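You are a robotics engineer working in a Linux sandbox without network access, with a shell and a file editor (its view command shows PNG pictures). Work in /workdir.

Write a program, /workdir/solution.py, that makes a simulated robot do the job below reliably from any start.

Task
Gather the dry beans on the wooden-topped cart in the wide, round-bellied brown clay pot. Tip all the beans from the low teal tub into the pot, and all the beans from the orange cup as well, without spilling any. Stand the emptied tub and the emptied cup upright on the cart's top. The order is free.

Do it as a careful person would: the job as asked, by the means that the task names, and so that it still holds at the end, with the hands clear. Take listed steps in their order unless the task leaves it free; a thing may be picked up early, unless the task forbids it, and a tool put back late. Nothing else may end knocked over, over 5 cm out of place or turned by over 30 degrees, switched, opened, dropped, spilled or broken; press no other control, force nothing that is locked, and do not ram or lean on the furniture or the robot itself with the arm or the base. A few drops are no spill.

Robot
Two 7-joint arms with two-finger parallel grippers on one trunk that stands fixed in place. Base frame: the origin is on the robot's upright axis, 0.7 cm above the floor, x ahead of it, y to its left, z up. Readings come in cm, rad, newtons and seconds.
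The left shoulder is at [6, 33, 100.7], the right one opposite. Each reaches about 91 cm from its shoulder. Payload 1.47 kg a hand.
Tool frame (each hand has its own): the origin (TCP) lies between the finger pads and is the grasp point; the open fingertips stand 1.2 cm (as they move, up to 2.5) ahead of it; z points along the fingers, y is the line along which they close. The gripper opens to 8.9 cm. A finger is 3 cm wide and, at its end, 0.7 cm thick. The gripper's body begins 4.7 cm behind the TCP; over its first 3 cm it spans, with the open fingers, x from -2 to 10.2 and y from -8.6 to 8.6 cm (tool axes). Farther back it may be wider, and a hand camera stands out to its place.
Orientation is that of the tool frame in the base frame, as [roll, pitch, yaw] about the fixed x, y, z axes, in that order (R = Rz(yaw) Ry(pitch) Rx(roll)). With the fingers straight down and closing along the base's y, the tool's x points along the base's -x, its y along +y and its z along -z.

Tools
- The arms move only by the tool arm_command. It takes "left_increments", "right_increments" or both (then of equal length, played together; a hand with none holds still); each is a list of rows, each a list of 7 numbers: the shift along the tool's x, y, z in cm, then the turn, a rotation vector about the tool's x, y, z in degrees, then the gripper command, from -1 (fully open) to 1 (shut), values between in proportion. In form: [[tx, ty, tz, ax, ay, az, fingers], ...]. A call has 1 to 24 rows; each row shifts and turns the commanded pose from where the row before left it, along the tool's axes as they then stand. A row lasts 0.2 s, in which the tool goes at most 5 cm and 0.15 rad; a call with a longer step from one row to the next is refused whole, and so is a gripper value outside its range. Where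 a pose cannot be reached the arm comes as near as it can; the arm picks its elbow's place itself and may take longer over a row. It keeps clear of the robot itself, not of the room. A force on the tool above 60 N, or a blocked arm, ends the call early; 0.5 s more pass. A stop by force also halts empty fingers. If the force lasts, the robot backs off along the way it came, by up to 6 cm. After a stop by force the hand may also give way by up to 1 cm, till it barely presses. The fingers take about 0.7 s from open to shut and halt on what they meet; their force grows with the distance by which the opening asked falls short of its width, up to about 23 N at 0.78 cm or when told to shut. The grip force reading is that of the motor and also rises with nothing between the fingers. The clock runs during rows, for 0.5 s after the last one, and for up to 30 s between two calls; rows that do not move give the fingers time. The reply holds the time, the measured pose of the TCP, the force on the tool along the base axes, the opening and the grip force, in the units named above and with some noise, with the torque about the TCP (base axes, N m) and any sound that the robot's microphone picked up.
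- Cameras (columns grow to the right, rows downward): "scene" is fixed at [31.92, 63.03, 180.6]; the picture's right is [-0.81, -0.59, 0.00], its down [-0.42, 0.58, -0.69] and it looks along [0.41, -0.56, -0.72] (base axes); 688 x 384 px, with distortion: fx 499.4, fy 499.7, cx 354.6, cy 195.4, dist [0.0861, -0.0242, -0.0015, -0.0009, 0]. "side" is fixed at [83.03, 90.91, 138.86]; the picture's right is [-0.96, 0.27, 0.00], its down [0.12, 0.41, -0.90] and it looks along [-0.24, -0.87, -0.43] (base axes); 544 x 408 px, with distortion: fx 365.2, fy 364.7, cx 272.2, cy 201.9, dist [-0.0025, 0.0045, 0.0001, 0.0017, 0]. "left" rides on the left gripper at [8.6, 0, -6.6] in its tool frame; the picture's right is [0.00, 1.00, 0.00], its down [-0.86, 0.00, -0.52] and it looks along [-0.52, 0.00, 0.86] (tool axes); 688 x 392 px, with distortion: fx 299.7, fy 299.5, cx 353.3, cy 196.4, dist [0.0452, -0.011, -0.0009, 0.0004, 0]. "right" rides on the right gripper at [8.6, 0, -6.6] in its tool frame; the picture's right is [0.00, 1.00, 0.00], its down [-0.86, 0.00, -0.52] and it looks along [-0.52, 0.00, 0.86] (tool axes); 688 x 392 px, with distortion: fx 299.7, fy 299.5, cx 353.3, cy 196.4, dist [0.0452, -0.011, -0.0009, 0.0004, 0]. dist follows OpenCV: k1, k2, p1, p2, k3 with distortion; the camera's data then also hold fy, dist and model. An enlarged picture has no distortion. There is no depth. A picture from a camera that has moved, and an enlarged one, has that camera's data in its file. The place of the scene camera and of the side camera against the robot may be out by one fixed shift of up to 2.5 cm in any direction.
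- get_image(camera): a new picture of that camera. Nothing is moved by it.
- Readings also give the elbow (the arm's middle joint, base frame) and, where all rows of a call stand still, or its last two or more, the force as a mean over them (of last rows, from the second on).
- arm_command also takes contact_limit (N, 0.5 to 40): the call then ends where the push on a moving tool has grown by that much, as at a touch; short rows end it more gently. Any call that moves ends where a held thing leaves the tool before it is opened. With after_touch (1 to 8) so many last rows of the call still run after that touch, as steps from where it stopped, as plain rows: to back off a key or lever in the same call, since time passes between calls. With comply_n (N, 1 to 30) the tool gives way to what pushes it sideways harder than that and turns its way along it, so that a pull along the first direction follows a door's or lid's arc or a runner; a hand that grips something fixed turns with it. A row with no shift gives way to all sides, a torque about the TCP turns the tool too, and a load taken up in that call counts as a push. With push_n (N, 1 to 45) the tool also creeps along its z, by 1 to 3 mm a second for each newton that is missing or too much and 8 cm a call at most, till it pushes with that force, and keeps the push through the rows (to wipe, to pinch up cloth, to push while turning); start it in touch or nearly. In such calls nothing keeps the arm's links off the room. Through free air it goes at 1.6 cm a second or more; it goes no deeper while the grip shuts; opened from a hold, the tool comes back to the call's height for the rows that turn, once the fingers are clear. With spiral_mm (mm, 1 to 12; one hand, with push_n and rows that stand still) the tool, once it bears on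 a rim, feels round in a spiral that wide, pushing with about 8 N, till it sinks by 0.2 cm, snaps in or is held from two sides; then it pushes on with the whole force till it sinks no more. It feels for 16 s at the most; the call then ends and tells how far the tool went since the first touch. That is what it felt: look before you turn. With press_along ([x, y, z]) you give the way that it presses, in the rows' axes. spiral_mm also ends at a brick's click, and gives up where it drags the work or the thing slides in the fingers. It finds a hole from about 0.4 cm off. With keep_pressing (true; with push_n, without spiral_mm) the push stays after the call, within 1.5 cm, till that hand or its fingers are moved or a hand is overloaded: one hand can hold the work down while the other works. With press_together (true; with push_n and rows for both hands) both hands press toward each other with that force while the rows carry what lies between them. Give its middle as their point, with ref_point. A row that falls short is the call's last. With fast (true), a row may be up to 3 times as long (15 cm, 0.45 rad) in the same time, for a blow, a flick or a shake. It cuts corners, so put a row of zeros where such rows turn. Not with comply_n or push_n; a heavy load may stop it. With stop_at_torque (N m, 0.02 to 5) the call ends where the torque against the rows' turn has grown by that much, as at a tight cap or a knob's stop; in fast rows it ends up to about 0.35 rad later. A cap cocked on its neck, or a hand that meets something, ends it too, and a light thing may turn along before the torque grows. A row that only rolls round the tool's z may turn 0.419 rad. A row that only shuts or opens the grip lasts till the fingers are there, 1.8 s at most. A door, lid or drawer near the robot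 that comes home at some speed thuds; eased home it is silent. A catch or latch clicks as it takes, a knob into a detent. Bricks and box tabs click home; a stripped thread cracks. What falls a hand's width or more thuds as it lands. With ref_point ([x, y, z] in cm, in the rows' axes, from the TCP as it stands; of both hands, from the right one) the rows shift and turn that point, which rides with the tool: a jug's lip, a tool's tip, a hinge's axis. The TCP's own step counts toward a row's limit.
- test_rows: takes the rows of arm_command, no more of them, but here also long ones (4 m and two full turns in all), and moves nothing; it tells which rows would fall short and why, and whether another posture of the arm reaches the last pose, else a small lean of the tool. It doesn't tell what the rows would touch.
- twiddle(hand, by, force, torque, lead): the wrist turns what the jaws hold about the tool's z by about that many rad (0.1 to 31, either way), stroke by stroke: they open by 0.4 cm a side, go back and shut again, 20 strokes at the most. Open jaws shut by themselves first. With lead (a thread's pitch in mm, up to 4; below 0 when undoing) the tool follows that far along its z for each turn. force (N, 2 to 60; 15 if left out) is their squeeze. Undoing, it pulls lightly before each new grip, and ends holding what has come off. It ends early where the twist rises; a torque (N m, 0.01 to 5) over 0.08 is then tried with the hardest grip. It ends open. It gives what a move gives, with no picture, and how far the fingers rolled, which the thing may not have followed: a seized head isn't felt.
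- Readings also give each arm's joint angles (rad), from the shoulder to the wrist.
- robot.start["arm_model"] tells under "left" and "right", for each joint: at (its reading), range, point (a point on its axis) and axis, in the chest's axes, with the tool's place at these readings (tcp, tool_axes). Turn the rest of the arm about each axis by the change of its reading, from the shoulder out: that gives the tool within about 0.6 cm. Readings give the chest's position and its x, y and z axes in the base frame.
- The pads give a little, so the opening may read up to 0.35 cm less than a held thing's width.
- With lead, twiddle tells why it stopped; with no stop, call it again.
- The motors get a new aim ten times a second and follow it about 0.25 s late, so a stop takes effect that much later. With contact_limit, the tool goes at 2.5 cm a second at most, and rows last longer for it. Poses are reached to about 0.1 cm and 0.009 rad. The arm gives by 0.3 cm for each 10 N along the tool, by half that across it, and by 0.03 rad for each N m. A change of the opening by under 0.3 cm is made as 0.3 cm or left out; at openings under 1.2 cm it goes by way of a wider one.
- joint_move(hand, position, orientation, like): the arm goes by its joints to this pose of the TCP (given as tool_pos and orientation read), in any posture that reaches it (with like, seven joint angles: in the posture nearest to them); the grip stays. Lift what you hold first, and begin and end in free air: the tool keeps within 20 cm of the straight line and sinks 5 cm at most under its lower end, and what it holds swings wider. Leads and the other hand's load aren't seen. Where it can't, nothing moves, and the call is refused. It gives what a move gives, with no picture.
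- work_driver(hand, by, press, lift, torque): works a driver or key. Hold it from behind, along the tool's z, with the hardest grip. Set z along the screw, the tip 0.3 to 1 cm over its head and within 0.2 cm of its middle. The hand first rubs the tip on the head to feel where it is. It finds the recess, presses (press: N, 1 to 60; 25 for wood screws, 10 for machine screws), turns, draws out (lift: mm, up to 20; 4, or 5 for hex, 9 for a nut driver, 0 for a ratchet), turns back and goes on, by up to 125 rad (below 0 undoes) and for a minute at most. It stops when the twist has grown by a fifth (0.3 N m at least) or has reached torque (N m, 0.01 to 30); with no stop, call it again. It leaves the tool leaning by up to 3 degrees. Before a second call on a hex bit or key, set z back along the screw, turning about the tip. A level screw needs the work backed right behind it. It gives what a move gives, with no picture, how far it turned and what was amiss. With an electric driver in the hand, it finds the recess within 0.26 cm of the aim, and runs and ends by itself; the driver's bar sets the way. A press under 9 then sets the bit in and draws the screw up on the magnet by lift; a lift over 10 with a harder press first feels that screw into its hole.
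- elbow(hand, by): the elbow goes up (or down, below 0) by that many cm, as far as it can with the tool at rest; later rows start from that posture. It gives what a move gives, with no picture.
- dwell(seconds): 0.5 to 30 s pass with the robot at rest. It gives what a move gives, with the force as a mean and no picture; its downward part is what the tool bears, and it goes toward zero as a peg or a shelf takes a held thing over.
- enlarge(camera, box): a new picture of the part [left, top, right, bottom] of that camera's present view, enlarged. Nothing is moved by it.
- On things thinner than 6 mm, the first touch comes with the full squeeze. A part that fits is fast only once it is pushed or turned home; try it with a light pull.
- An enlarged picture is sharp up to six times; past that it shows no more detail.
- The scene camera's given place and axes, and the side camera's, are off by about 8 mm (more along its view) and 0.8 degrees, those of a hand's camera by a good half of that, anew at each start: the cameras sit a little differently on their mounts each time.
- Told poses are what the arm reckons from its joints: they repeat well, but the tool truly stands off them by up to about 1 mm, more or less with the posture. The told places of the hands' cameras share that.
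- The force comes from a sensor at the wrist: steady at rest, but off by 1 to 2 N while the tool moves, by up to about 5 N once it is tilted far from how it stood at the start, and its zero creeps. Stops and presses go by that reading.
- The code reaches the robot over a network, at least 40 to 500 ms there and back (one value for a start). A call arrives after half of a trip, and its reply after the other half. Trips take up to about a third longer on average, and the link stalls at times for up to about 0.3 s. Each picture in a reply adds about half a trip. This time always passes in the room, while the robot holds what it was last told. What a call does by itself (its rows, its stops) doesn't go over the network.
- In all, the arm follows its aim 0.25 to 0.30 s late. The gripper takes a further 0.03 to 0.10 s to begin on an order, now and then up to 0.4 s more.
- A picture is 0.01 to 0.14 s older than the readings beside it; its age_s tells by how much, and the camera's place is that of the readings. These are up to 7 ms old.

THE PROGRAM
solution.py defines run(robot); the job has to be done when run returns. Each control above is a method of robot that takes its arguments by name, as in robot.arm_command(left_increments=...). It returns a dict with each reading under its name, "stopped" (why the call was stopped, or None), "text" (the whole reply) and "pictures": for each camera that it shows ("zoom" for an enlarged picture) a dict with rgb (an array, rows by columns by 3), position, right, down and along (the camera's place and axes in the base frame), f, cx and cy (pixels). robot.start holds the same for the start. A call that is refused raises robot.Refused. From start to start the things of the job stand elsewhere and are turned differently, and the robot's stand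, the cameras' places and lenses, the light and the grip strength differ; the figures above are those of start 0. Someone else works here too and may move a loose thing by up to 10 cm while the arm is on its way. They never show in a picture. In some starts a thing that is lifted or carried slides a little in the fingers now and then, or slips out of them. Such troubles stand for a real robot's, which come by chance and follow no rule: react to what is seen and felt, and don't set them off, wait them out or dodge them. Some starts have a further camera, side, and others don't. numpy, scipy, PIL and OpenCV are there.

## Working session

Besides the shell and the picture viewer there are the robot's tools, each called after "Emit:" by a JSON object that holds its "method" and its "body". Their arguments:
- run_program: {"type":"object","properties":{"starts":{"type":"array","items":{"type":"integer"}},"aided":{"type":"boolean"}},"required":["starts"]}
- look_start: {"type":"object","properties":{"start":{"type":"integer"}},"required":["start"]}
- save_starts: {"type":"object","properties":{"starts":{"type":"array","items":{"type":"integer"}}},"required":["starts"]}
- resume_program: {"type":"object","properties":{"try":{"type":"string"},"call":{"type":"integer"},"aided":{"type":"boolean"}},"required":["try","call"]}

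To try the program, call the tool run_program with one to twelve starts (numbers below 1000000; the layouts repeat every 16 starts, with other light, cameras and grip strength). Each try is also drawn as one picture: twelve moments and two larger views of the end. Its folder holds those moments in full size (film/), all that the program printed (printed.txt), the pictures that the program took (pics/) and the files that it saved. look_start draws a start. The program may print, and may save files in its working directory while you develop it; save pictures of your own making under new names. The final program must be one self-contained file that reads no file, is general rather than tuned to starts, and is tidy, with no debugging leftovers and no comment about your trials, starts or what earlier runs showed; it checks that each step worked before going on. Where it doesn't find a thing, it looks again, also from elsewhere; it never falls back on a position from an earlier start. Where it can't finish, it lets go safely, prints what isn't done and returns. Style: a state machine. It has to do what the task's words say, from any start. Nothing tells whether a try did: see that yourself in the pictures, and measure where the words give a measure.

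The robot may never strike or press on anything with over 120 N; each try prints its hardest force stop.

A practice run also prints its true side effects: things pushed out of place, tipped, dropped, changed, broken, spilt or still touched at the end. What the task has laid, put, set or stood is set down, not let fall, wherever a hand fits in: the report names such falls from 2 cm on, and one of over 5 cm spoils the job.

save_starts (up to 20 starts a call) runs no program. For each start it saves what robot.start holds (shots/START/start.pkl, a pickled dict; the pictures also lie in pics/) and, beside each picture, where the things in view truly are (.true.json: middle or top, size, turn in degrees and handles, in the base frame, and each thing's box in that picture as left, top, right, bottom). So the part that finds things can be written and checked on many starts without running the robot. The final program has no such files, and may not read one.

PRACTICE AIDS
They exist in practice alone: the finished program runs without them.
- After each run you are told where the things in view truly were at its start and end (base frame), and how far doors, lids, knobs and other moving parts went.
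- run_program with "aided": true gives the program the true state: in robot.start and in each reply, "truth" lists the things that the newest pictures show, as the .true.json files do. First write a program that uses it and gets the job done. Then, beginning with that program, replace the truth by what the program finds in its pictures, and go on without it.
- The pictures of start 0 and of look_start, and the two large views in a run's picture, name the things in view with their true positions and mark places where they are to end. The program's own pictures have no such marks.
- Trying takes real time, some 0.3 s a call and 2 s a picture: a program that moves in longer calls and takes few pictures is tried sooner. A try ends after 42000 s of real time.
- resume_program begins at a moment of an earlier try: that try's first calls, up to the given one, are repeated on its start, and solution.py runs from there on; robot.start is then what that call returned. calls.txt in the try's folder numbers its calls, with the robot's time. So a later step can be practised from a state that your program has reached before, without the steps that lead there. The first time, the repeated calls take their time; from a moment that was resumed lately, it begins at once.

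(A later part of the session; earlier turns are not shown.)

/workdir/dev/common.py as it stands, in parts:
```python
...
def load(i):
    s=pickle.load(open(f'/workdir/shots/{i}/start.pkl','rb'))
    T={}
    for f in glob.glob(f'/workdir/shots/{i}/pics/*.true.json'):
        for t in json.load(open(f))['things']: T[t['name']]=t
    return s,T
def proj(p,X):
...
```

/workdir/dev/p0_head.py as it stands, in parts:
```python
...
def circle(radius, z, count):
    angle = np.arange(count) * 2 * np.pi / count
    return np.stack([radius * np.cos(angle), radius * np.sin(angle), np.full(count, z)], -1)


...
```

```bash
cd /workdir/dev; cat p3_body.py x_phys.py common.py build.py strip.py
```

```text
# ---------------------------------------------------------------- the robot

class Setback(Exception):
    """A step did not go as planned."""


class Body:
    """Moves the arms and keeps their newest readings."""

    def __init__(self, robot):
        self.robot = robot
        self.reading = dict(robot.start)
        self.arms = {hand: Arm(robot.start, hand) for hand in HANDS}
        self.fingers = dict.fromkeys(HANDS, FULL_OPENING)

    def tool(self, hand):
        attitude = Rotation.from_euler("xyz", self.reading[hand + "_orientation"])
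        return make_pose(attitude.as_matrix(), self.reading[hand + "_tool_pos"])

    def joints(self, hand):
        return np.array(self.reading[hand + "_joint angles"])

    def opening(self, hand):
        return self.reading[hand + "_grip_width"]

    def space(self, hand, scene):
        other = other_hand(hand)
        return Space(self.arms[hand], scene, self.arms[other].balls(self.joints(other)[None])[0])

    def picture(self, camera):
        return self.robot.get_image(camera=camera)["pictures"][camera]

    def rows(self, hand, start, path):
        grip = float(np.clip(1 - 2 * self.fingers[hand] / FULL_OPENING, -1, 1))
        rows = []
        for goal in path:
            for pose in line(start, goal, 4.5, 8 * DEG):
                step = np.linalg.inv(start) @ pose
                rows.append([*step[:3, 3].tolist(),
                             *Rotation.from_matrix(step[:3, :3]).as_rotvec(degrees=True).tolist(), grip])
                start = pose
        return rows

    def play(self, hand, path, **options):
        """Runs the tool through the poses; returns why it stopped early, or None."""
        rows = self.rows(hand, self.tool(hand), path)
        for k in range(0, len(rows), 24):
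            reply = self.robot.arm_command(**{hand + "_increments": rows[k:k + 24]}, **options)
            self.reading.update(reply)
            if reply["stopped"]:
                return reply["stopped"]
        return None

    def move(self, hand, path, **options):
        stopped = self.play(hand, path, **options)
        tool = self.tool(hand)
        if stopped:
            raise Setback(f"the {hand} arm stopped: {stopped}")
        if (np.linalg.norm(tool[:3, 3] - path[-1][:3, 3]) > 1.0
                or np.linalg.norm(turn_between(tool, path[-1])) > 5 * DEG):
            raise Setback(f"the {hand} arm fell short")

    def set_fingers(self, hand, opening):
        self.fingers[hand] = opening
        self.play(hand, [self.tool(hand)] * 2)

    def route(self, space, goal):
        """Postures that lead by the joints to goal, clear of everything, or None."""
        start = self.joints(space.arm.hand)
        least = min(0.0, space.slack(start[None])[0] - 0.3)
        best, best_slack = [goal], space.swing(start, goal)
        random = np.random.default_rng(0)
        for spread in np.linspace(0.15, 0.8, 150):
            if best_slack >= least + (2.0 if spread < 0.3 else 0.3):
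                break
            via = start + random.uniform(0.2, 0.8, 7) * (goal - start) + random.normal(0, spread, 7)
            if space.slack(via[None])[0] > best_slack + 0.5:
                slack = min(space.swing(start, via), space.swing(via, goal))
                if slack > best_slack + 0.5:
                    best, best_slack = [via, goal], slack
        return best if best_slack >= least else None

    def swing(self, space, goal):
        """Takes the empty hand to a posture by its joints."""
        hand = space.arm.hand
        route = self.route(space, goal)
        if route is None:
            raise Setback(f"no clear way for the {hand} arm")
        for posture in route:
            start = self.joints(hand)
            count = int(np.abs((posture - start) / [1, 1, 1, 1, 1.5, 1.5, 3]).max() / 0.8) + 1
            for q in np.linspace(start, posture, count + 1)[1:]:
                tool = space.arm.tool(q[None])[0]
                try:
                    reply = self.robot.joint_move(
                        hand=hand, position=tool[:3, 3].tolist(), like=q.tolist(),
                        orientation=Rotation.from_matrix(tool[:3, :3]).as_euler("xyz").tolist())
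                except self.robot.Refused as refusal:
                    raise Setback(f"the {hand} arm refused a move: {refusal}") from refusal
                self.reading.update(reply)
                if reply["stopped"]:
                    raise Setback(f"the {hand} arm stopped: {reply['stopped']}")


def other_hand(hand):
    return HANDS[1 - HANDS.index(hand)]

import pickle
def run(robot):
    np.set_printoptions(precision=2,suppress=True,linewidth=200)
    LOG=[]
    B=Body(robot); T={t['name']:t for t in robot.start['truth']}
    t=T['white cart top']; cart=shift(*t['top'])@turn('z',np.radians(t['yaw']))
    N={'pot':'clay pot','tub':'small tub','cup':'bean cup','bottle':'baby lotion bottle'}
    sc=Scene(cart,{n:np.array([*T[k]['centre'][:2],T[k]['foot_top_z'][0]]) for n,k in N.items() if k in T})
    if 'bottle' not in sc.feet:
        p=robot.start['pictures']['right']; im=cv2.cvtColor(p['rgb'],cv2.COLOR_RGB2HSV)
        if abs(t['top'][0]-76.7)<.2: sc.feet['bottle']=np.array([70.,-43,sc.top])
    def snap(h,tag,n):
        r=robot.get_image(camera=h); tr=[t for t in r['truth'] if t['name']==N[n]]
        LOG.append((tag,h,n,dict(B.reading),r)); V=B.tool(h)@np.linalg.inv(g.pose)
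        print(tag,B.reading['time'],'w',B.opening(h),B.reading[h+'_finger_force'],B.reading[h+'_force'][2],[(apply(np.linalg.inv(V),np.array([t['centre']]))[0]-[0,0,SHAPES[n].height/2],t['tilt'],round(np.degrees(lean(V)))) for t in tr])
    try:
      for n in VESSELS:
        plans={}
        for h in HANDS:
            o=other_hand(h); sg=1 if o=='left' else -1
            qo,e=B.arms[o].postures((shift(34,sg*30,125)@tool_attitude(0,1.3))[None],0.)
            r=plan_job(Space(B.arms[h],sc.without(n),B.arms[o].balls(qo)[0]),n,sc.feet[n])
            if r: plans[h]=(r,qo[0])
        h=max(plans,key=lambda h:plans[h][0][0]); (score,g,p),qo=plans[h]
        print(n,h,score,'pitch',np.degrees(np.arcsin(-g.pose[2,2])).round(),p,g.hover)
        B.swing(B.space(other_hand(h),sc),qo)
        B.set_fingers(h,3.4)
        B.swing(B.space(h,sc),g.hover)
        down=shift(*sc.feet[n])@turn('z',g.heading)@g.pose
        B.move(h,[raised(down,3)]); print(B.play(h,[down],contact_limit=4))
        B.set_fingers(h,0); snap(h,'shut',n)
        B.move(h,line(down,raised(down,3),1)); snap(h,'lift',n)
        up=raised(down,carry_height(sc)-sc.top); B.move(h,line(raised(down,3),up,2.5)); snap(h,'up',n)
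        tilts=np.arange(0,131,5)*DEG
        path,_=pour_path(n,g.pose[None],sc.feet['pot'],np.array([p.heading]),np.array([p.lip]),np.array([p.veer]),tilts); path=[x[0] for x in path]
        carry=carry_path(g.pose,up,path[0])
        q=B.joints(h)[None]; sp=B.space(h,sc.without(n))
        q,s=sp.follow(q,carry); B.move(h,carry); snap(h,'over',n)
        for a,b in ((1,17),(17,27)):
            q,s=sp.follow(q,path[a:b]); B.move(h,path[a:b]); snap(h,'tilt%d'%((b-1)*5),n)
        B.move(h,path[::-1][1:]); snap(h,'back',n)
        B.move(h,carry[::-1][1:]+[up,raised(down,2)])
        print(B.play(h,line(raised(down,2),raised(down,-1),0.3),contact_limit=3), B.tool(h)[2,3]-down[2,3]); snap(h,'set',n)
        B.set_fingers(h,3.4); B.move(h,[raised(down,HOVER)])
    except Setback as e: print('SETBACK',e); snap(h,'lost',n)
    print('.'*3000)
    pickle.dump(LOG,open('log.pkl','wb'))
import pickle, json, glob, numpy as np, cv2
from PIL import Image
def load(i):
    s=pickle.load(open(f'/workdir/shots/{i}/start.pkl','rb'))
    T={}
    for f in glob.glob(f'/workdir/shots/{i}/pics/*.true.json'):
        for t in json.load(open(f))['things']: T[t['name']]=t
    return s,T
def proj(p,X):
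    X=np.asarray(X,float); R=np.array([p['right'],p['down'],p['along']],float)
    c=(X-np.array(p['position']))@R.T
    z=np.maximum(c[...,2],1e-3); x=c[...,0]/z; y=c[...,1]/z
    k1,k2,p1,p2,k3=p.get('dist',np.zeros(5)); r2=x*x+y*y
    g=1+k1*r2+k2*r2*r2+k3*r2**3
    u=x*g+2*p1*x*y+p2*(r2+2*x*x); v=y*g+p1*(r2+2*y*y)+2*p2*x*y
    out=np.stack([u*p['f']+p['cx'],v*p.get('fy',p['f'])+p['cy']],-1)
    out[(c[...,2]<1)|(r2>2.2)]=-1000
    return out
def ray(p,uv):
    uv=np.asarray(uv,float).reshape(-1,1,2)
    K=np.array([[p['f'],0,p['cx']],[0,p.get('fy',p['f']),p['cy']],[0,0,1]])
    n=cv2.undistortPoints(uv,K,np.array(p.get('dist',np.zeros(5)),float)).reshape(-1,2)
    R=np.array([p['right'],p['down'],p['along']],float)
    return np.c_[n,np.ones(len(n))]@R
def onz(p,uv,z):
    d=ray(p,uv); o=np.array(p['position']); return o+d*((z-o[2])/d[:,2])[:,None]
def sample(p,X):
    uv=proj(p,X).astype(np.float32)
    return cv2.remap(np.asarray(p['rgb']),uv[...,0],uv[...,1],cv2.INTER_LINEAR)
CARTS={0:([76.0,-1.0],-86.5),11:([76.0,-17.0],-47)}
def true_scene(S,i,T=None):
    if T is None: s,T=load(i)
    t=T.get('white cart top')
    if t is None:
        return None
    cart=S.shift(*t['top'])@S.turn('z',np.radians(t['yaw']))
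    feet={}
    for n,k in (('pot','clay pot'),('tub','small tub'),('cup','bean cup'),('bottle','baby lotion bottle')):
        if k in T: feet[n]=np.array([*T[k]['centre'][:2],T[k]['foot_top_z'][0]])
    return S.Scene(cart,feet)
import sys
parts=sys.argv[2:]
open(sys.argv[1],'w').write(''.join(open('/workdir/dev/'+p+'.py').read() for p in parts).rstrip('\n')+'\n')
import sys,pickle,numpy as np,cv2
from PIL import Image
L=pickle.load(open(sys.argv[1]+'/log.pkl','rb'))
ims=[]
for tag,h,n,rd,r in L:
    im=cv2.resize(r['pictures'][h]['rgb'],(400,228),interpolation=cv2.INTER_AREA); cv2.putText(im,tag,(4,14),0,.5,(255,255,0)); ims.append(im)
while len(ims)%4: ims.append(ims[0]*0)
Image.fromarray(np.vstack([np.hstack(ims[k:k+4]) for k in range(0,len(ims),4)])).save('/workdir/pics/a.png')
```

View /workdir/start0/pics/000_scene.png

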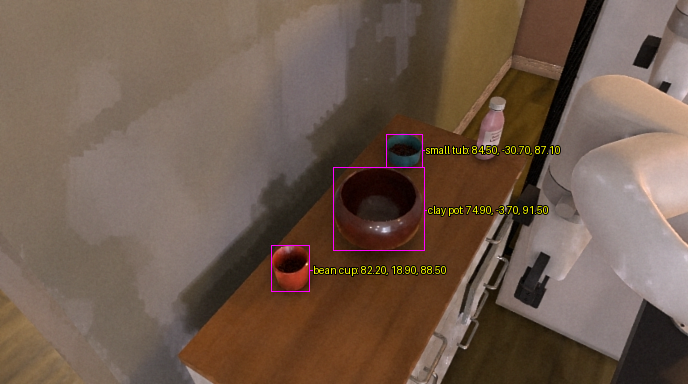

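```bash
cd /workdir/dev; cat > m1.py <<'E'
import sys
from common import *
ims=[]
for i in map(int,sys.argv[1:]):
    s,T=load(i); row=[]
    for c in ('scene','side','left','right'):
        im=np.array(s['pictures'][c]['rgb']); h=270; im=cv2.resize(im,(int(im.shape[1]*h/im.shape[0]),h),interpolation=cv2.INTER_AREA); row.append(im)
    r=np.hstack(row)[:,:1790]; r=np.ascontiguousarray(np.pad(r,((0,0),(0,1790-r.shape[1]),(0,0)))); cv2.putText(r,str(i),(4,20),0,.7,(255,255,0),2); ims.append(r)
Image.fromarray(np.vstack(ims)).save('/workdir/pics/a.png')
E
python3 m1.py 0 1 2 3 8 13; cat /workdir/shots/1/pics/*scene.true.json | head -c 2500
```

```text
{"time_s": 0.0, "things": [{"name": "bean cup", "centre": [45.9, -1.5, 88.9], "size": [8.0, 7.8, 7.0], "yaw": 111.0, "tilt": 0, "foot_top_z": [85.3, 92.4], "box": [344, 145, 363, 169]}, {"name": "clay pot", "centre": [61.9, 8.8, 91.8], "size": [21.0, 20.0, 13.0], "yaw": 140.0, "tilt": 0, "foot_top_z": [85.3, 98.3], "box": [371, 137, 423, 184]}, {"name": "white cart top", "top": [75.3, -16.3, 85.3], "size": [88.0, 38.0], "yaw": -43.0}, {"name": "small tub", "centre": [74.2, -32.2, 87.5], "size": [9.8, 9.8, 4.2], "yaw": 5.0, "tilt": 0, "foot_top_z": [85.3, 89.6], "box": [319, 226, 347, 255]}]}
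```

View /workdir/pics/a.png

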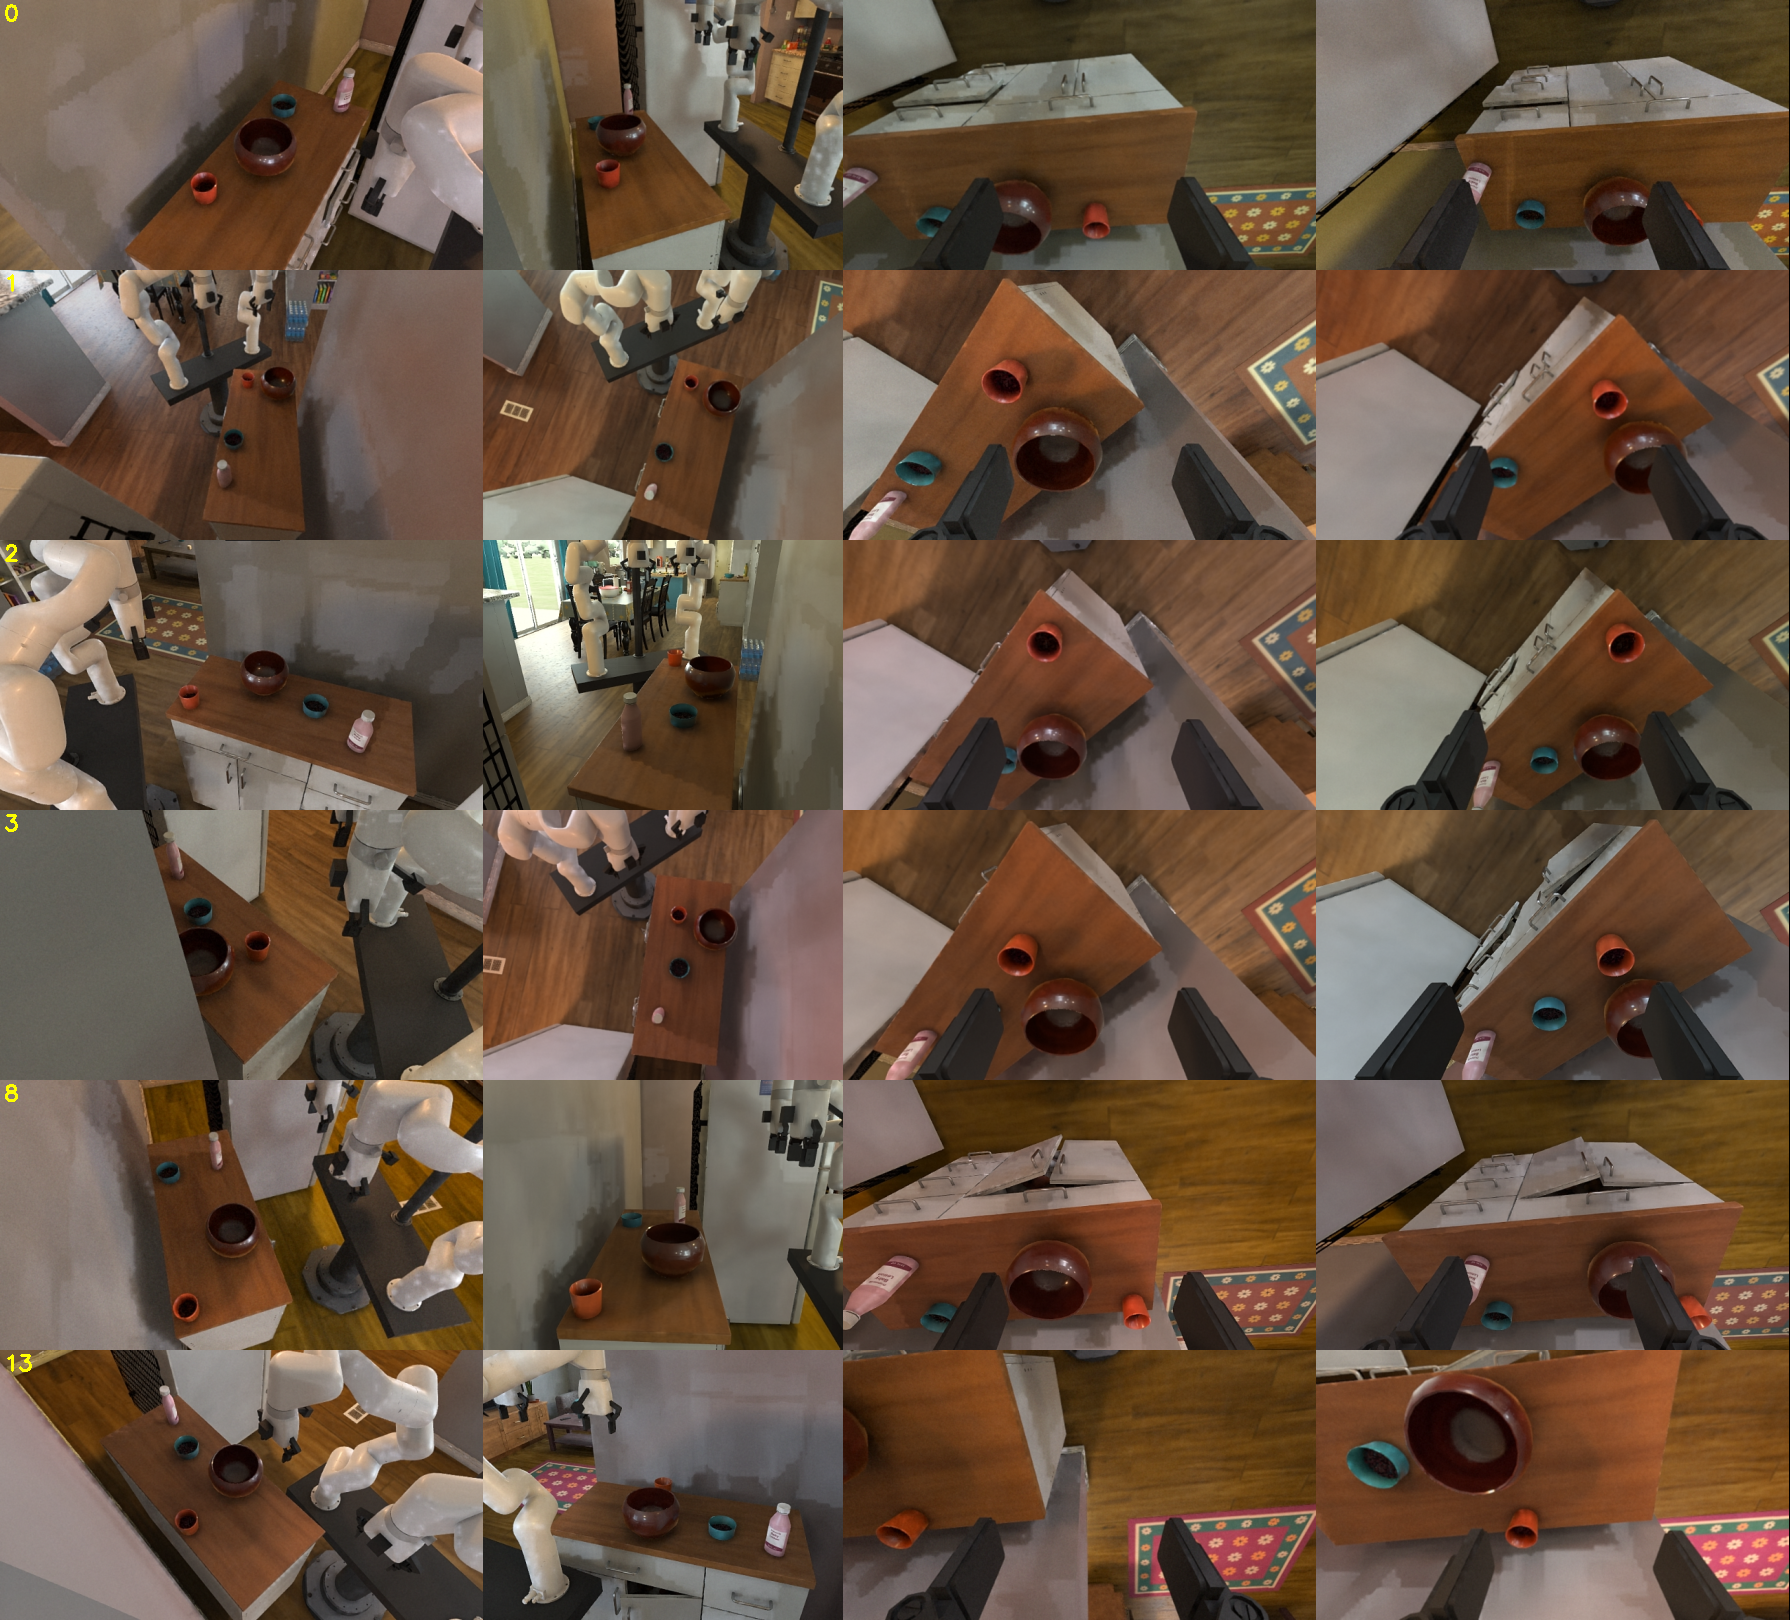

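```bash
cd /workdir/runs; ls; for s in 40 3 5 7; do echo == $s; grep -v '^\.\.\.' 006_start$s/printed.txt | cut -c1-170; done; grep -v '^\.\.\.' 005_start8/printed.txt | cut -c1-170
```

```text
002_start6
003_start6
004_start11
004_start14
004_start8
004_start9
005_start6
005_start8
006_start1
006_start13
006_start2
006_start24
006_start3
006_start4
006_start40
006_start5
006_start7
006_start9
== 40
tub right 4.258098095562548 pitch 30.0 Pour(heading=np.float64(-0.523094614263809), lip=np.float64(1.2217304763960306), veer=np.float64(0.7)) [ 0.37  1.01 -0.63  0.95 -0.
None
shut 15.8 w 0.72 27.6 1.4 [(array([-0.12, -0.02,  0.01]), 1, 0)]
lift 17.1 w 0.72 27.9 -0.5 [(array([-0.12, -0.12,  0.01]), 1, 0)]
up 19.0 w 0.72 28.6 -0.1 [(array([-0.13, -0.1 ,  0.08]), 1, 0)]
over 23.3 w 0.64 27.7 0.1 [(array([ 0.24,  0.  , -0.11]), 4, 0)]
tilt80 27.2 w 0.64 27.3 0.1 [(array([ 0.29, -0.01, -0.01]), 78, 80)]
tilt130 29.9 w 0.64 26.8 1.0 [(array([ 0.38, -0.15, -0.04]), 127, 130)]
back 36.5 w 0.64 27.2 0.1 [(array([ 0.26, -0.02, -0.06]), 4, 0)]
stopped in row 8 (right hand): the force on the tool changed by as much as was asked; the commanded pose now lies on the row's line, as far along as the tool got 0.376694
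set 43.7 w 0.64 27.2 1.2 [(array([ 0.29,  0.02, -0.11]), 4, 0)]
cup left 6.011074970815933 pitch 37.0 Pour(heading=np.float64(-0.18256402233636648), lip=np.float64(1.2217304763960306), veer=np.float64(0.0)) [-0.08  0.68  0.25  1.35  0
None
shut 63.4 w 0.96 28.2 0.3 [(array([ 0.  , -0.05, -0.04]), 0, 0)]
lift 64.7 w 0.96 28.3 -1.8 [(array([-0.01, -0.09,  0.06]), 1, 0)]
up 66.5 w 0.93 27.3 -1.4 [(array([-0.07, -0.08, -0.14]), 2, 0)]
over 70.6 w 0.67 28.1 -1.5 [(array([-0.09,  0.  , -0.56]), 2, 0)]
tilt80 74.5 w 0.67 27.9 -1.5 [(array([-0.12,  0.05, -0.45]), 81, 80)]
tilt130 77.3 w 0.67 27.8 -0.6 [(array([-0.06,  0.  , -0.55]), 131, 130)]
back 84.1 w 0.67 27.7 -0.9 [(array([-0.12,  0.12, -0.52]), 2, 0)]
stopped in row 7 (left hand): the force on the tool changed by as much as was asked; the commanded pose now lies on the row's line, as far along as the tool got 0.6697103
set 91.4 w 0.67 28.1 1.0 [(array([-0.16,  0.03, -0.51]), 2, 0)]
== 3
tub right 6.94967643984993 pitch 37.0 Pour(heading=np.float64(0.2892422686617428), lip=np.float64(1.2217304763960306), veer=np.float64(0.35)) [-0.08  0.46  0.29  1.84  0.
None
shut 16.0 w 0.7 21.3 0.5 [(array([ 0.13, -0.13,  0.06]), 1, 0)]
lift 17.4 w 0.7 21.0 -1.0 [(array([ 0.1 , -0.2 ,  0.03]), 1, 0)]
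up 19.4 w 0.7 20.7 -0.9 [(array([ 0.07, -0.2 ,  0.  ]), 0, 0)]
over 22.6 w 0.7 21.3 -0.8 [(array([ 0.02, -0.12,  0.05]), 1, 0)]
tilt80 27.4 w 0.7 21.4 -1.1 [(array([ 0.04, -0.17, -0.01]), 79, 80)]
tilt130 30.2 w 0.7 20.9 -0.5 [(array([ 0.04, -0.13, -0.  ]), 129, 130)]
back 37.7 w 0.7 21.4 -0.6 [(array([ 0.06, -0.17,  0.02]), 1, 0)]
stopped in row 8 (right hand): the force on the tool changed by as much as was asked; the commanded pose now lies on the row's line, as far along as the tool got 0.458226
set 43.0 w 0.59 20.2 0.4 [(array([-0.14, -0.01, -0.28]), 3, 0)]
cup left 6.341713897346555 pitch 55.0 Pour(heading=np.float64(-0.1072592184902314), lip=np.float64(1.2217304763960306), veer=np.float64(0.35)) [ 1.    0.19 -0.24  1.84 -0
None
shut 62.7 w 0.93 20.9 0.2 [(array([ 0.19, -0.22, -0.06]), 0, 0)]
lift 64.1 w 0.93 21.0 -2.1 [(array([ 0.2 , -0.27, -0.06]), 1, 0)]
up 65.9 w 0.93 20.8 -3.0 [(array([ 0.17, -0.28,  0.03]), 0, 0)]
over 68.0 w 0.89 21.4 -2.8 [(array([ 0.36, -0.21, -0.26]), 1, 0)]
tilt80 72.2 w 0.89 20.9 -3.0 [(array([ 0.33, -0.22, -0.26]), 80, 80)]
tilt130 75.1 w 0.89 20.6 -2.3 [(array([ 0.29, -0.22, -0.29]), 130, 131)]
back 81.8 w 0.85 20.8 -1.4 [(array([ 0.5 , -0.12, -0.28]), 3, 0)]
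stopped in row 8 (left hand): the force on the tool changed by as much as was asked; the commanded pose now lies on the row's line, as far along as the tool got 0.4176616
set 87.3 w 0.85 20.6 0.1 [(array([ 0.53, -0.09, -0.23]), 3, 0)]
== 5
tub right 7.268890602622757 pitch 45.0 Pour(heading=np.float64(-0.006942567389744303), lip=np.float64(1.2217304763960306), veer=np.float64(0.35)) [-0.32  0.31  0.19  1.94
None
shut 20.1 w 0.76 28.0 0.8 [(array([ 0.14, -0.28,  0.04]), 1, 0)]
lift 21.5 w 0.76 28.0 -0.4 [(array([ 0.12, -0.17,  0.07]), 1, 0)]
up 23.2 w 0.76 28.1 -0.6 [(array([ 0.15, -0.18,  0.17]), 1, 0)]
over 25.6 w 0.68 27.4 -0.2 [(array([-0.09, -0.21, -0.05]), 2, 1)]
tilt80 30.3 w 0.68 28.3 -0.3 [(array([-0.03, -0.18, -0.2 ]), 80, 80)]
tilt130 33.1 w 0.68 27.8 1.0 [(array([-0.12, -0.12, -0.24]), 130, 130)]
back 40.4 w 0.6 26.7 0.0 [(array([-0.16, -0.03, -0.22]), 5, 0)]
stopped in row 8 (right hand): the force on the tool changed by as much as was asked; the commanded pose now lies on the row's line, as far along as the tool got 0.485764
set 45.5 w 0.6 27.1 1.0 [(array([-0.19,  0.01, -0.2 ]), 5, 0)]
cup left 5.115026768849946 pitch 30.0 Pour(heading=np.float64(-0.32083209755994563), lip=np.float64(-1.5707963267948966), veer=np.float64(-0.35)) [ 0.16  0.65  0.09  1.46
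None
shut 62.2 w 0.96 28.1 0.4 [(array([0.03, 0.24, 0.01]), 0, 0)]
lift 63.6 w 0.96 27.5 -3.1 [(array([0.16, 0.28, 0.02]), 1, 0)]
up 65.5 w 0.96 28.3 -2.3 [(array([0.1 , 0.32, 0.05]), 1, 0)]
over 67.6 w 0.96 28.2 -2.6 [(array([ 0.13,  0.23, -0.1 ]), 1, 0)]
tilt80 71.5 w 0.96 27.5 -3.5 [(array([ 0.05,  0.18, -0.05]), 80, 80)]
tilt130 74.3 w 0.96 28.2 -3.1 [(array([0.08, 0.15, 0.06]), 130, 130)]
back 80.9 w 0.96 28.0 -1.7 [(array([0.14, 0.12, 0.06]), 1, 0)]
stopped in row 10 (left hand): the force on the tool changed by as much as was asked; the commanded pose now lies on the row's line, as far along as the tool got -0.01190
set 86.1 w 0.96 27.9 -0.4 [(array([ 0.09,  0.23, -0.02]), 1, 0)]
== 7
tub right 6.976345893526483 pitch 45.0 Pour(heading=np.float64(0.25320584009724517), lip=np.float64(1.2217304763960306), veer=np.float64(0.35)) [ 0.07  0.77 -0.16  1.22 -
None
shut 18.5 w 0.76 28.1 0.7 [(array([ 0.09, -0.18,  0.12]), 1, 0)]
lift 19.9 w 0.76 27.5 -0.7 [(array([ 0.09, -0.25,  0.09]), 1, 0)]
up 21.8 w 0.76 28.0 -0.6 [(array([ 0.15, -0.22,  0.05]), 1, 0)]
over 23.3 w 0.76 28.0 0.1 [(array([ 0.08, -0.07,  0.07]), 1, 0)]
tilt80 27.4 w 0.76 28.1 -0.7 [(array([ 0.02, -0.21,  0.04]), 79, 80)]
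tilt130 30.1 w 0.76 27.6 -0.3 [(array([ 0.12, -0.17,  0.03]), 129, 130)]
back 36.7 w 0.58 26.5 -0.2 [(array([-0.02, -0.03, -0.17]), 4, 0)]
stopped in row 7 (right hand): the force on the tool changed by as much as was asked; the commanded pose now lies on the row's line, as far along as the tool got 0.855764
set 41.0 w 0.4 25.6 0.5 [(array([-0.14,  0.08, -0.66]), 3, 0)]
cup right 6.075205873387183 pitch 37.0 Pour(heading=np.float64(0.5150052278963946), lip=np.float64(1.2217304763960306), veer=np.float64(0.0)) [ 0.56  0.68  0.13  1.37  0.
None
shut 55.0 w 0.97 27.8 2.1 [(array([-0.11, -0.12, -0.07]), 0, 0)]
SETBACK the right arm stopped: stopped in row 3 (right hand): the held thing left the tool; the commanded pose is now the measured one
lost 56.5 w 0.0 23.1 0.2 [(array([ 0.04, -0.1 , -3.  ]), 0, 0)]
tub right 6.548302019058154 pitch 30.0 Pour(heading=np.float64(0.2626121827248166), lip=np.float64(-1.2217304763960306), veer=np.float64(-0.0)) [-0.18  0.89  0.34  1.18  
hover 13.2 w 3.41 [-0.1, -1.5, -0.3] [0.02, -0.06, 0.18] [-0.19  0.89  0.35  1.18  0.11  0.08 -0.5 ] [([92.1, -35.0, 88.7], 0)]
None
down 17.7 w 3.41 [0.0, -1.1, -0.2] [-0.01, -0.06, 0.14] [-0.22  1.05  0.42  1.2   0.09 -0.07 -0.56] [([92.1, -35.0, 88.7], 0)]
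shut 19.8 w 0.81 [-0.2, -1.2, 0.0] [0.03, -0.02, 0.15] [-0.21  1.05  0.41  1.2   0.09 -0.08 -0.56] [([92.0, -34.8, 88.7], 0)]
lift 21.9 w 0.81 [0.0, -1.1, -1.2] [0.04, -0.06, 0.13] [-0.21  0.99  0.4   1.21  0.09 -0.03 -0.54] [([91.9, -34.8, 91.9], 0)]
up 24.3 w 0.81 [-0.3, -1.2, -1.0] [0.02, -0.04, 0.13] [-0.16  0.82  0.3   1.1   0.1   0.21 -0.43] [([91.9, -34.9, 104.4], 0)]
  planned [-0.15  0.82  0.29  1.1   0.14  0.22 -0.46]
over 30.1 w 0.78 [-0.6, -0.7, -1.3] [0.01, -0.07, 0.08] [ 1.61  0.69 -1.1   1.7   0.07  0.15  0.58] [([64.4, 8.9, 104.3], 3)]
  planned [ 1.61  0.69 -1.1   1.7   0.06  0.15  0.58] [3.84]
tilt60 33.9 w 0.78 [0.2, -0.5, -1.1] [-0.02, -0.02, 0.08] [ 0.78  0.35 -0.24  1.56  1.    0.43  0.08] [([64.9, 8.2, 107.4], 61)]
  planned [ 0.77  0.35 -0.22  1.56  1.02  0.43  0.07] [4.]
tilt80 36.2 w 0.78 [0.1, -0.7, -1.1] [-0.05, -0.02, 0.07] [ 0.58  0.38 -0.15  1.54  1.4   0.64 -0.06] [([65.7, 7.1, 107.2], 81)]
  planned [ 0.58  0.38 -0.14  1.54  1.38  0.64 -0.04] [4.]
tilt95 38.1 w 0.78 [-0.1, -1.2, -1.4] [-0.02, -0.05, 0.07] [ 0.5   0.42 -0.18  1.52  1.6   0.83 -0.04] [([66.5, 6.0, 107.3], 95)]
  planned [ 0.46  0.42 -0.12  1.53  1.58  0.81 -0.04] [4.]
tilt105 39.8 w 0.78 [-0.1, -0.5, -1.1] [-0.09, -0.04, 0.04] [ 0.43  0.46 -0.15  1.52  1.72  0.95 -0.01] [([67.0, 5.2, 107.4], 106)]
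  planned [ 0.39  0.46 -0.1   1.52  1.7   0.92 -0.02] [4.]
tilt115 41.5 w 0.78 [-0.1, -0.7, -0.7] [-0.11, -0.01, 0.06] [ 0.36  0.5  -0.13  1.53  1.82  1.05  0.02] [([67.5, 4.3, 107.6], 115)]
  planned [ 0.32  0.5  -0.08  1.53  1.8   1.03  0.02] [3.46]
tilt130 43.5 w 0.78 [0.1, -0.9, -0.6] [-0.15, -0.01, 0.11] [ 0.27  0.58 -0.07  1.54  1.97  1.18  0.08] [([68.3, 3.2, 107.2], 130)]
  planned [ 0.24  0.58 -0.03  1.53  1.95  1.17  0.08] [1.93]
back 50.8 w 0.78 [-0.2, -1.2, -0.7] [0.02, -0.04, 0.12] [ 1.61  0.68 -1.09  1.7   0.04  0.16  0.6 ] [([64.3, 8.9, 104.3], 3)]
stopped in row 9 (right hand): the force on the tool changed by as much as was asked; the commanded pose now lies on the row's line, as far along as the tool got 0.146694
set 60.8 w 0.78 [0.1, -1.1, 0.4] [-0.01, -0.06, 0.13] [-0.23  1.05  0.42  1.2   0.03 -0.09 -0.51] [([91.9, -34.9, 88.9], 3)]
free 64.1 w 3.35 [-0.3, -1.2, -0.8] [0.01, -0.12, 0.14] [-0.2   0.9   0.37  1.18  0.05  0.07 -0.45] [([91.9, -34.8, 88.7], 0)]
cup left 6.011089661755855 pitch 37.0 Pour(heading=np.float64(-0.18236555854153746), lip=np.float64(1.2217304763960306), veer=np.float64(0.0)) [-0.08  0.68  0.25  1.35  0
hover 75.7 w 3.41 [-0.4, 0.0, 1.0] [0.01, 0.02, 0.0] [-0.08  0.68  0.25  1.35  0.15  0.22 -0.46] [([87.8, 27.5, 90.1], 0)]
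None
down 79.4 w 3.41 [-0.2, 0.4, 0.3] [0.0, 0.01, -0.04] [-0.11  0.81  0.31  1.43  0.15  0.03 -0.52] [([87.8, 27.5, 90.1], 0)]
shut 81.4 w 0.93 [-0.5, -0.2, 0.9] [0.05, 0.08, -0.02] [-0.12  0.81  0.31  1.42  0.16  0.03 -0.52] [([87.8, 27.5, 90.1], 0)]
SETBACK the left arm stopped: stopped in row 3 (left hand): the held thing left the tool; the commanded pose is now the measured one time: 83.5
left_tool_pos: [86.14, 24.24, 97.3]
left_orientation: [-3.033, -0.918, -0.415]
left_force: [0.2, 0.0, 0.5]
left_ft_torque: [0.04, 0.08, 0.0]
left_grip_width: 0.0
left_finger_force: 19.8
left_joint angles: [-0.098, 0.759, 0.284, 1.407, 0.155, 0.093, -0.492]
left_elbow: [29.81, 33.9, 118.52]
right_tool_pos: [33.99, -30.02, 124.98]
right_orientation: [-3.141, -0.272, 0.002]
right_force: [0.3, -0.4, 0.1]
right_ft_torque: [0.04, 0.05, 0.01]
right_grip_width: 3.35
right_finger_force: 0.0
right_joint angles: [0.117, -0.689, 0.01, 1.874, -0.026, 1.686, 0.117]
right_elbow: [-8.49, -34.6, 126.62]
left joints allow a turn about the tool's z of: [3.316, -4.189]
chest position: [-0.0, -0.01, 100.68]
chest axes: [[1.0, 0.0, 0.0], [0.0, 1.0, 0.0], [0.0, 0.0, 1.0]]
stopped in row 3 (left hand): the held thing left the tool; the commanded pose is now the measured one
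```

```bash
cd /workdir/dev; python3 - <<'E'
from common import *
import collections
S=collections.defaultdict(list)
for i in range(76):
    s,T=load(i)
    for k,t in T.items():
        if 'foot_top_z' in t: S[k].append([*t['size'],t['foot_top_z'][0]])
for k,v in S.items():
    v=np.array(v); print(k,len(v),v.min(0),v.max(0))
ims=[]
for d in ('005_start6','005_start8'):
  for tag,h,n,rd,r in pickle.load(open(f'/workdir/runs/{d}/log.pkl','rb')):
    if tag in('hover','down','over','tilt60','back'):
        im=cv2.resize(r['pictures'][h]['rgb'],(440,250),interpolation=cv2.INTER_AREA); cv2.putText(im,tag,(4,14),0,.5,(255,255,0)); ims.append(im)
while len(ims)%4: ims.append(ims[0]*0)
Image.fromarray(np.vstack([np.hstack(ims[k:k+4]) for k in range(0,len(ims),4)])).save('/workdir/pics/a.png')
E
```

```text
bean cup 76 [ 8.   7.8  7.  84.7] [ 8.   7.8  7.  86.6]
clay pot 76 [21.  20.  13.  84.7] [21.  20.  13.  86.6]
small tub 76 [ 9.8  9.8  4.2 84.7] [ 9.8  9.8  4.2 86.6]
clip magnet 4 [  7.    3.2   1.6 139.4] [  7.    3.2   1.6 140.3]
round magnet 1 [  3.2   3.2   1.2 135.9] [  3.2   3.2   1.2 135.9]
card magnet 2 [ 15.   10.    0.2 145.9] [ 15.   10.    0.2 145.9]
baby lotion bottle 2 [ 6.6  4.6 18.  86.6] [ 6.6  4.6 18.  86.6]
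```

View /workdir/pics/a.png

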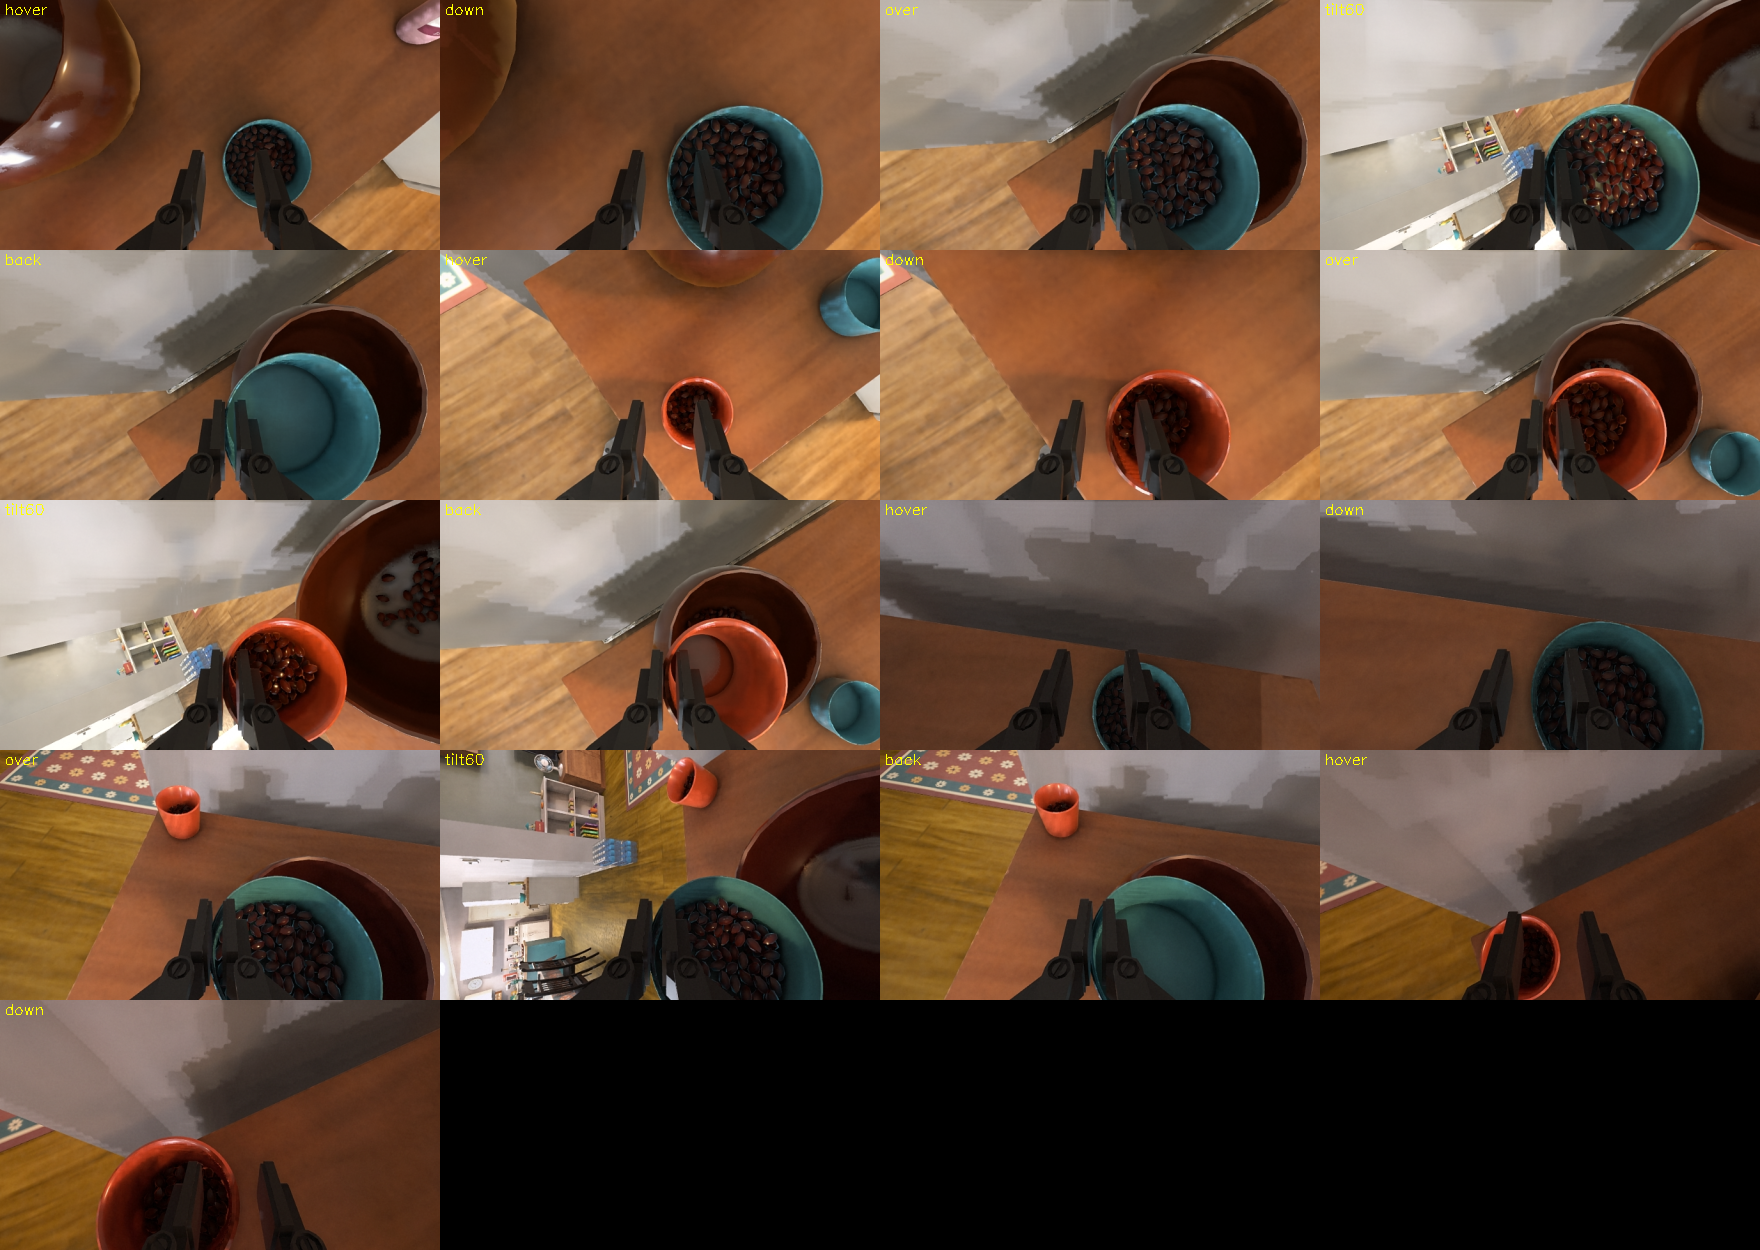

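```bash
cd /workdir/dev; cat > f1.py <<'E'
from common import *
from scipy.spatial.transform import Rotation as R
ims=[]
for i,h in ((1,'left'),(2,'right'),(3,'left'),(3,'right')):
    s,T=load(i); p=s['pictures'][h]
    Rt=R.from_euler('xyz',s[h+'_orientation']).as_matrix(); t=np.array(s[h+'_tool_pos'])
    im=(255*(np.array(p['rgb'])/255.)**.55).astype(np.uint8)[200:]; im=cv2.resize(im,None,fx=2.5,fy=2.5,interpolation=cv2.INTER_CUBIC)
    for sg in(-1,1):
        C=np.array([[x,sg*y,z] for x in(-1.5,1.5) for y in(4.44,5.14) for z in(1.2,-2)])
        for a in range(8):
            for b in range(a):
                if (C[a]!=C[b]).sum()==1:
                    uv=(proj(p,np.linspace(C[a],C[b],8)@Rt.T+t)-[0,200]+.5)*2.5-.5
                    for q in uv: cv2.circle(im,tuple(q.round().astype(int).tolist()),1,(0,255,0),-1)
    ims.append(im)
Image.fromarray(np.vstack(ims)).save('/workdir/pics/a.png')
E
python3 f1.py
```

```text
(no output)
```

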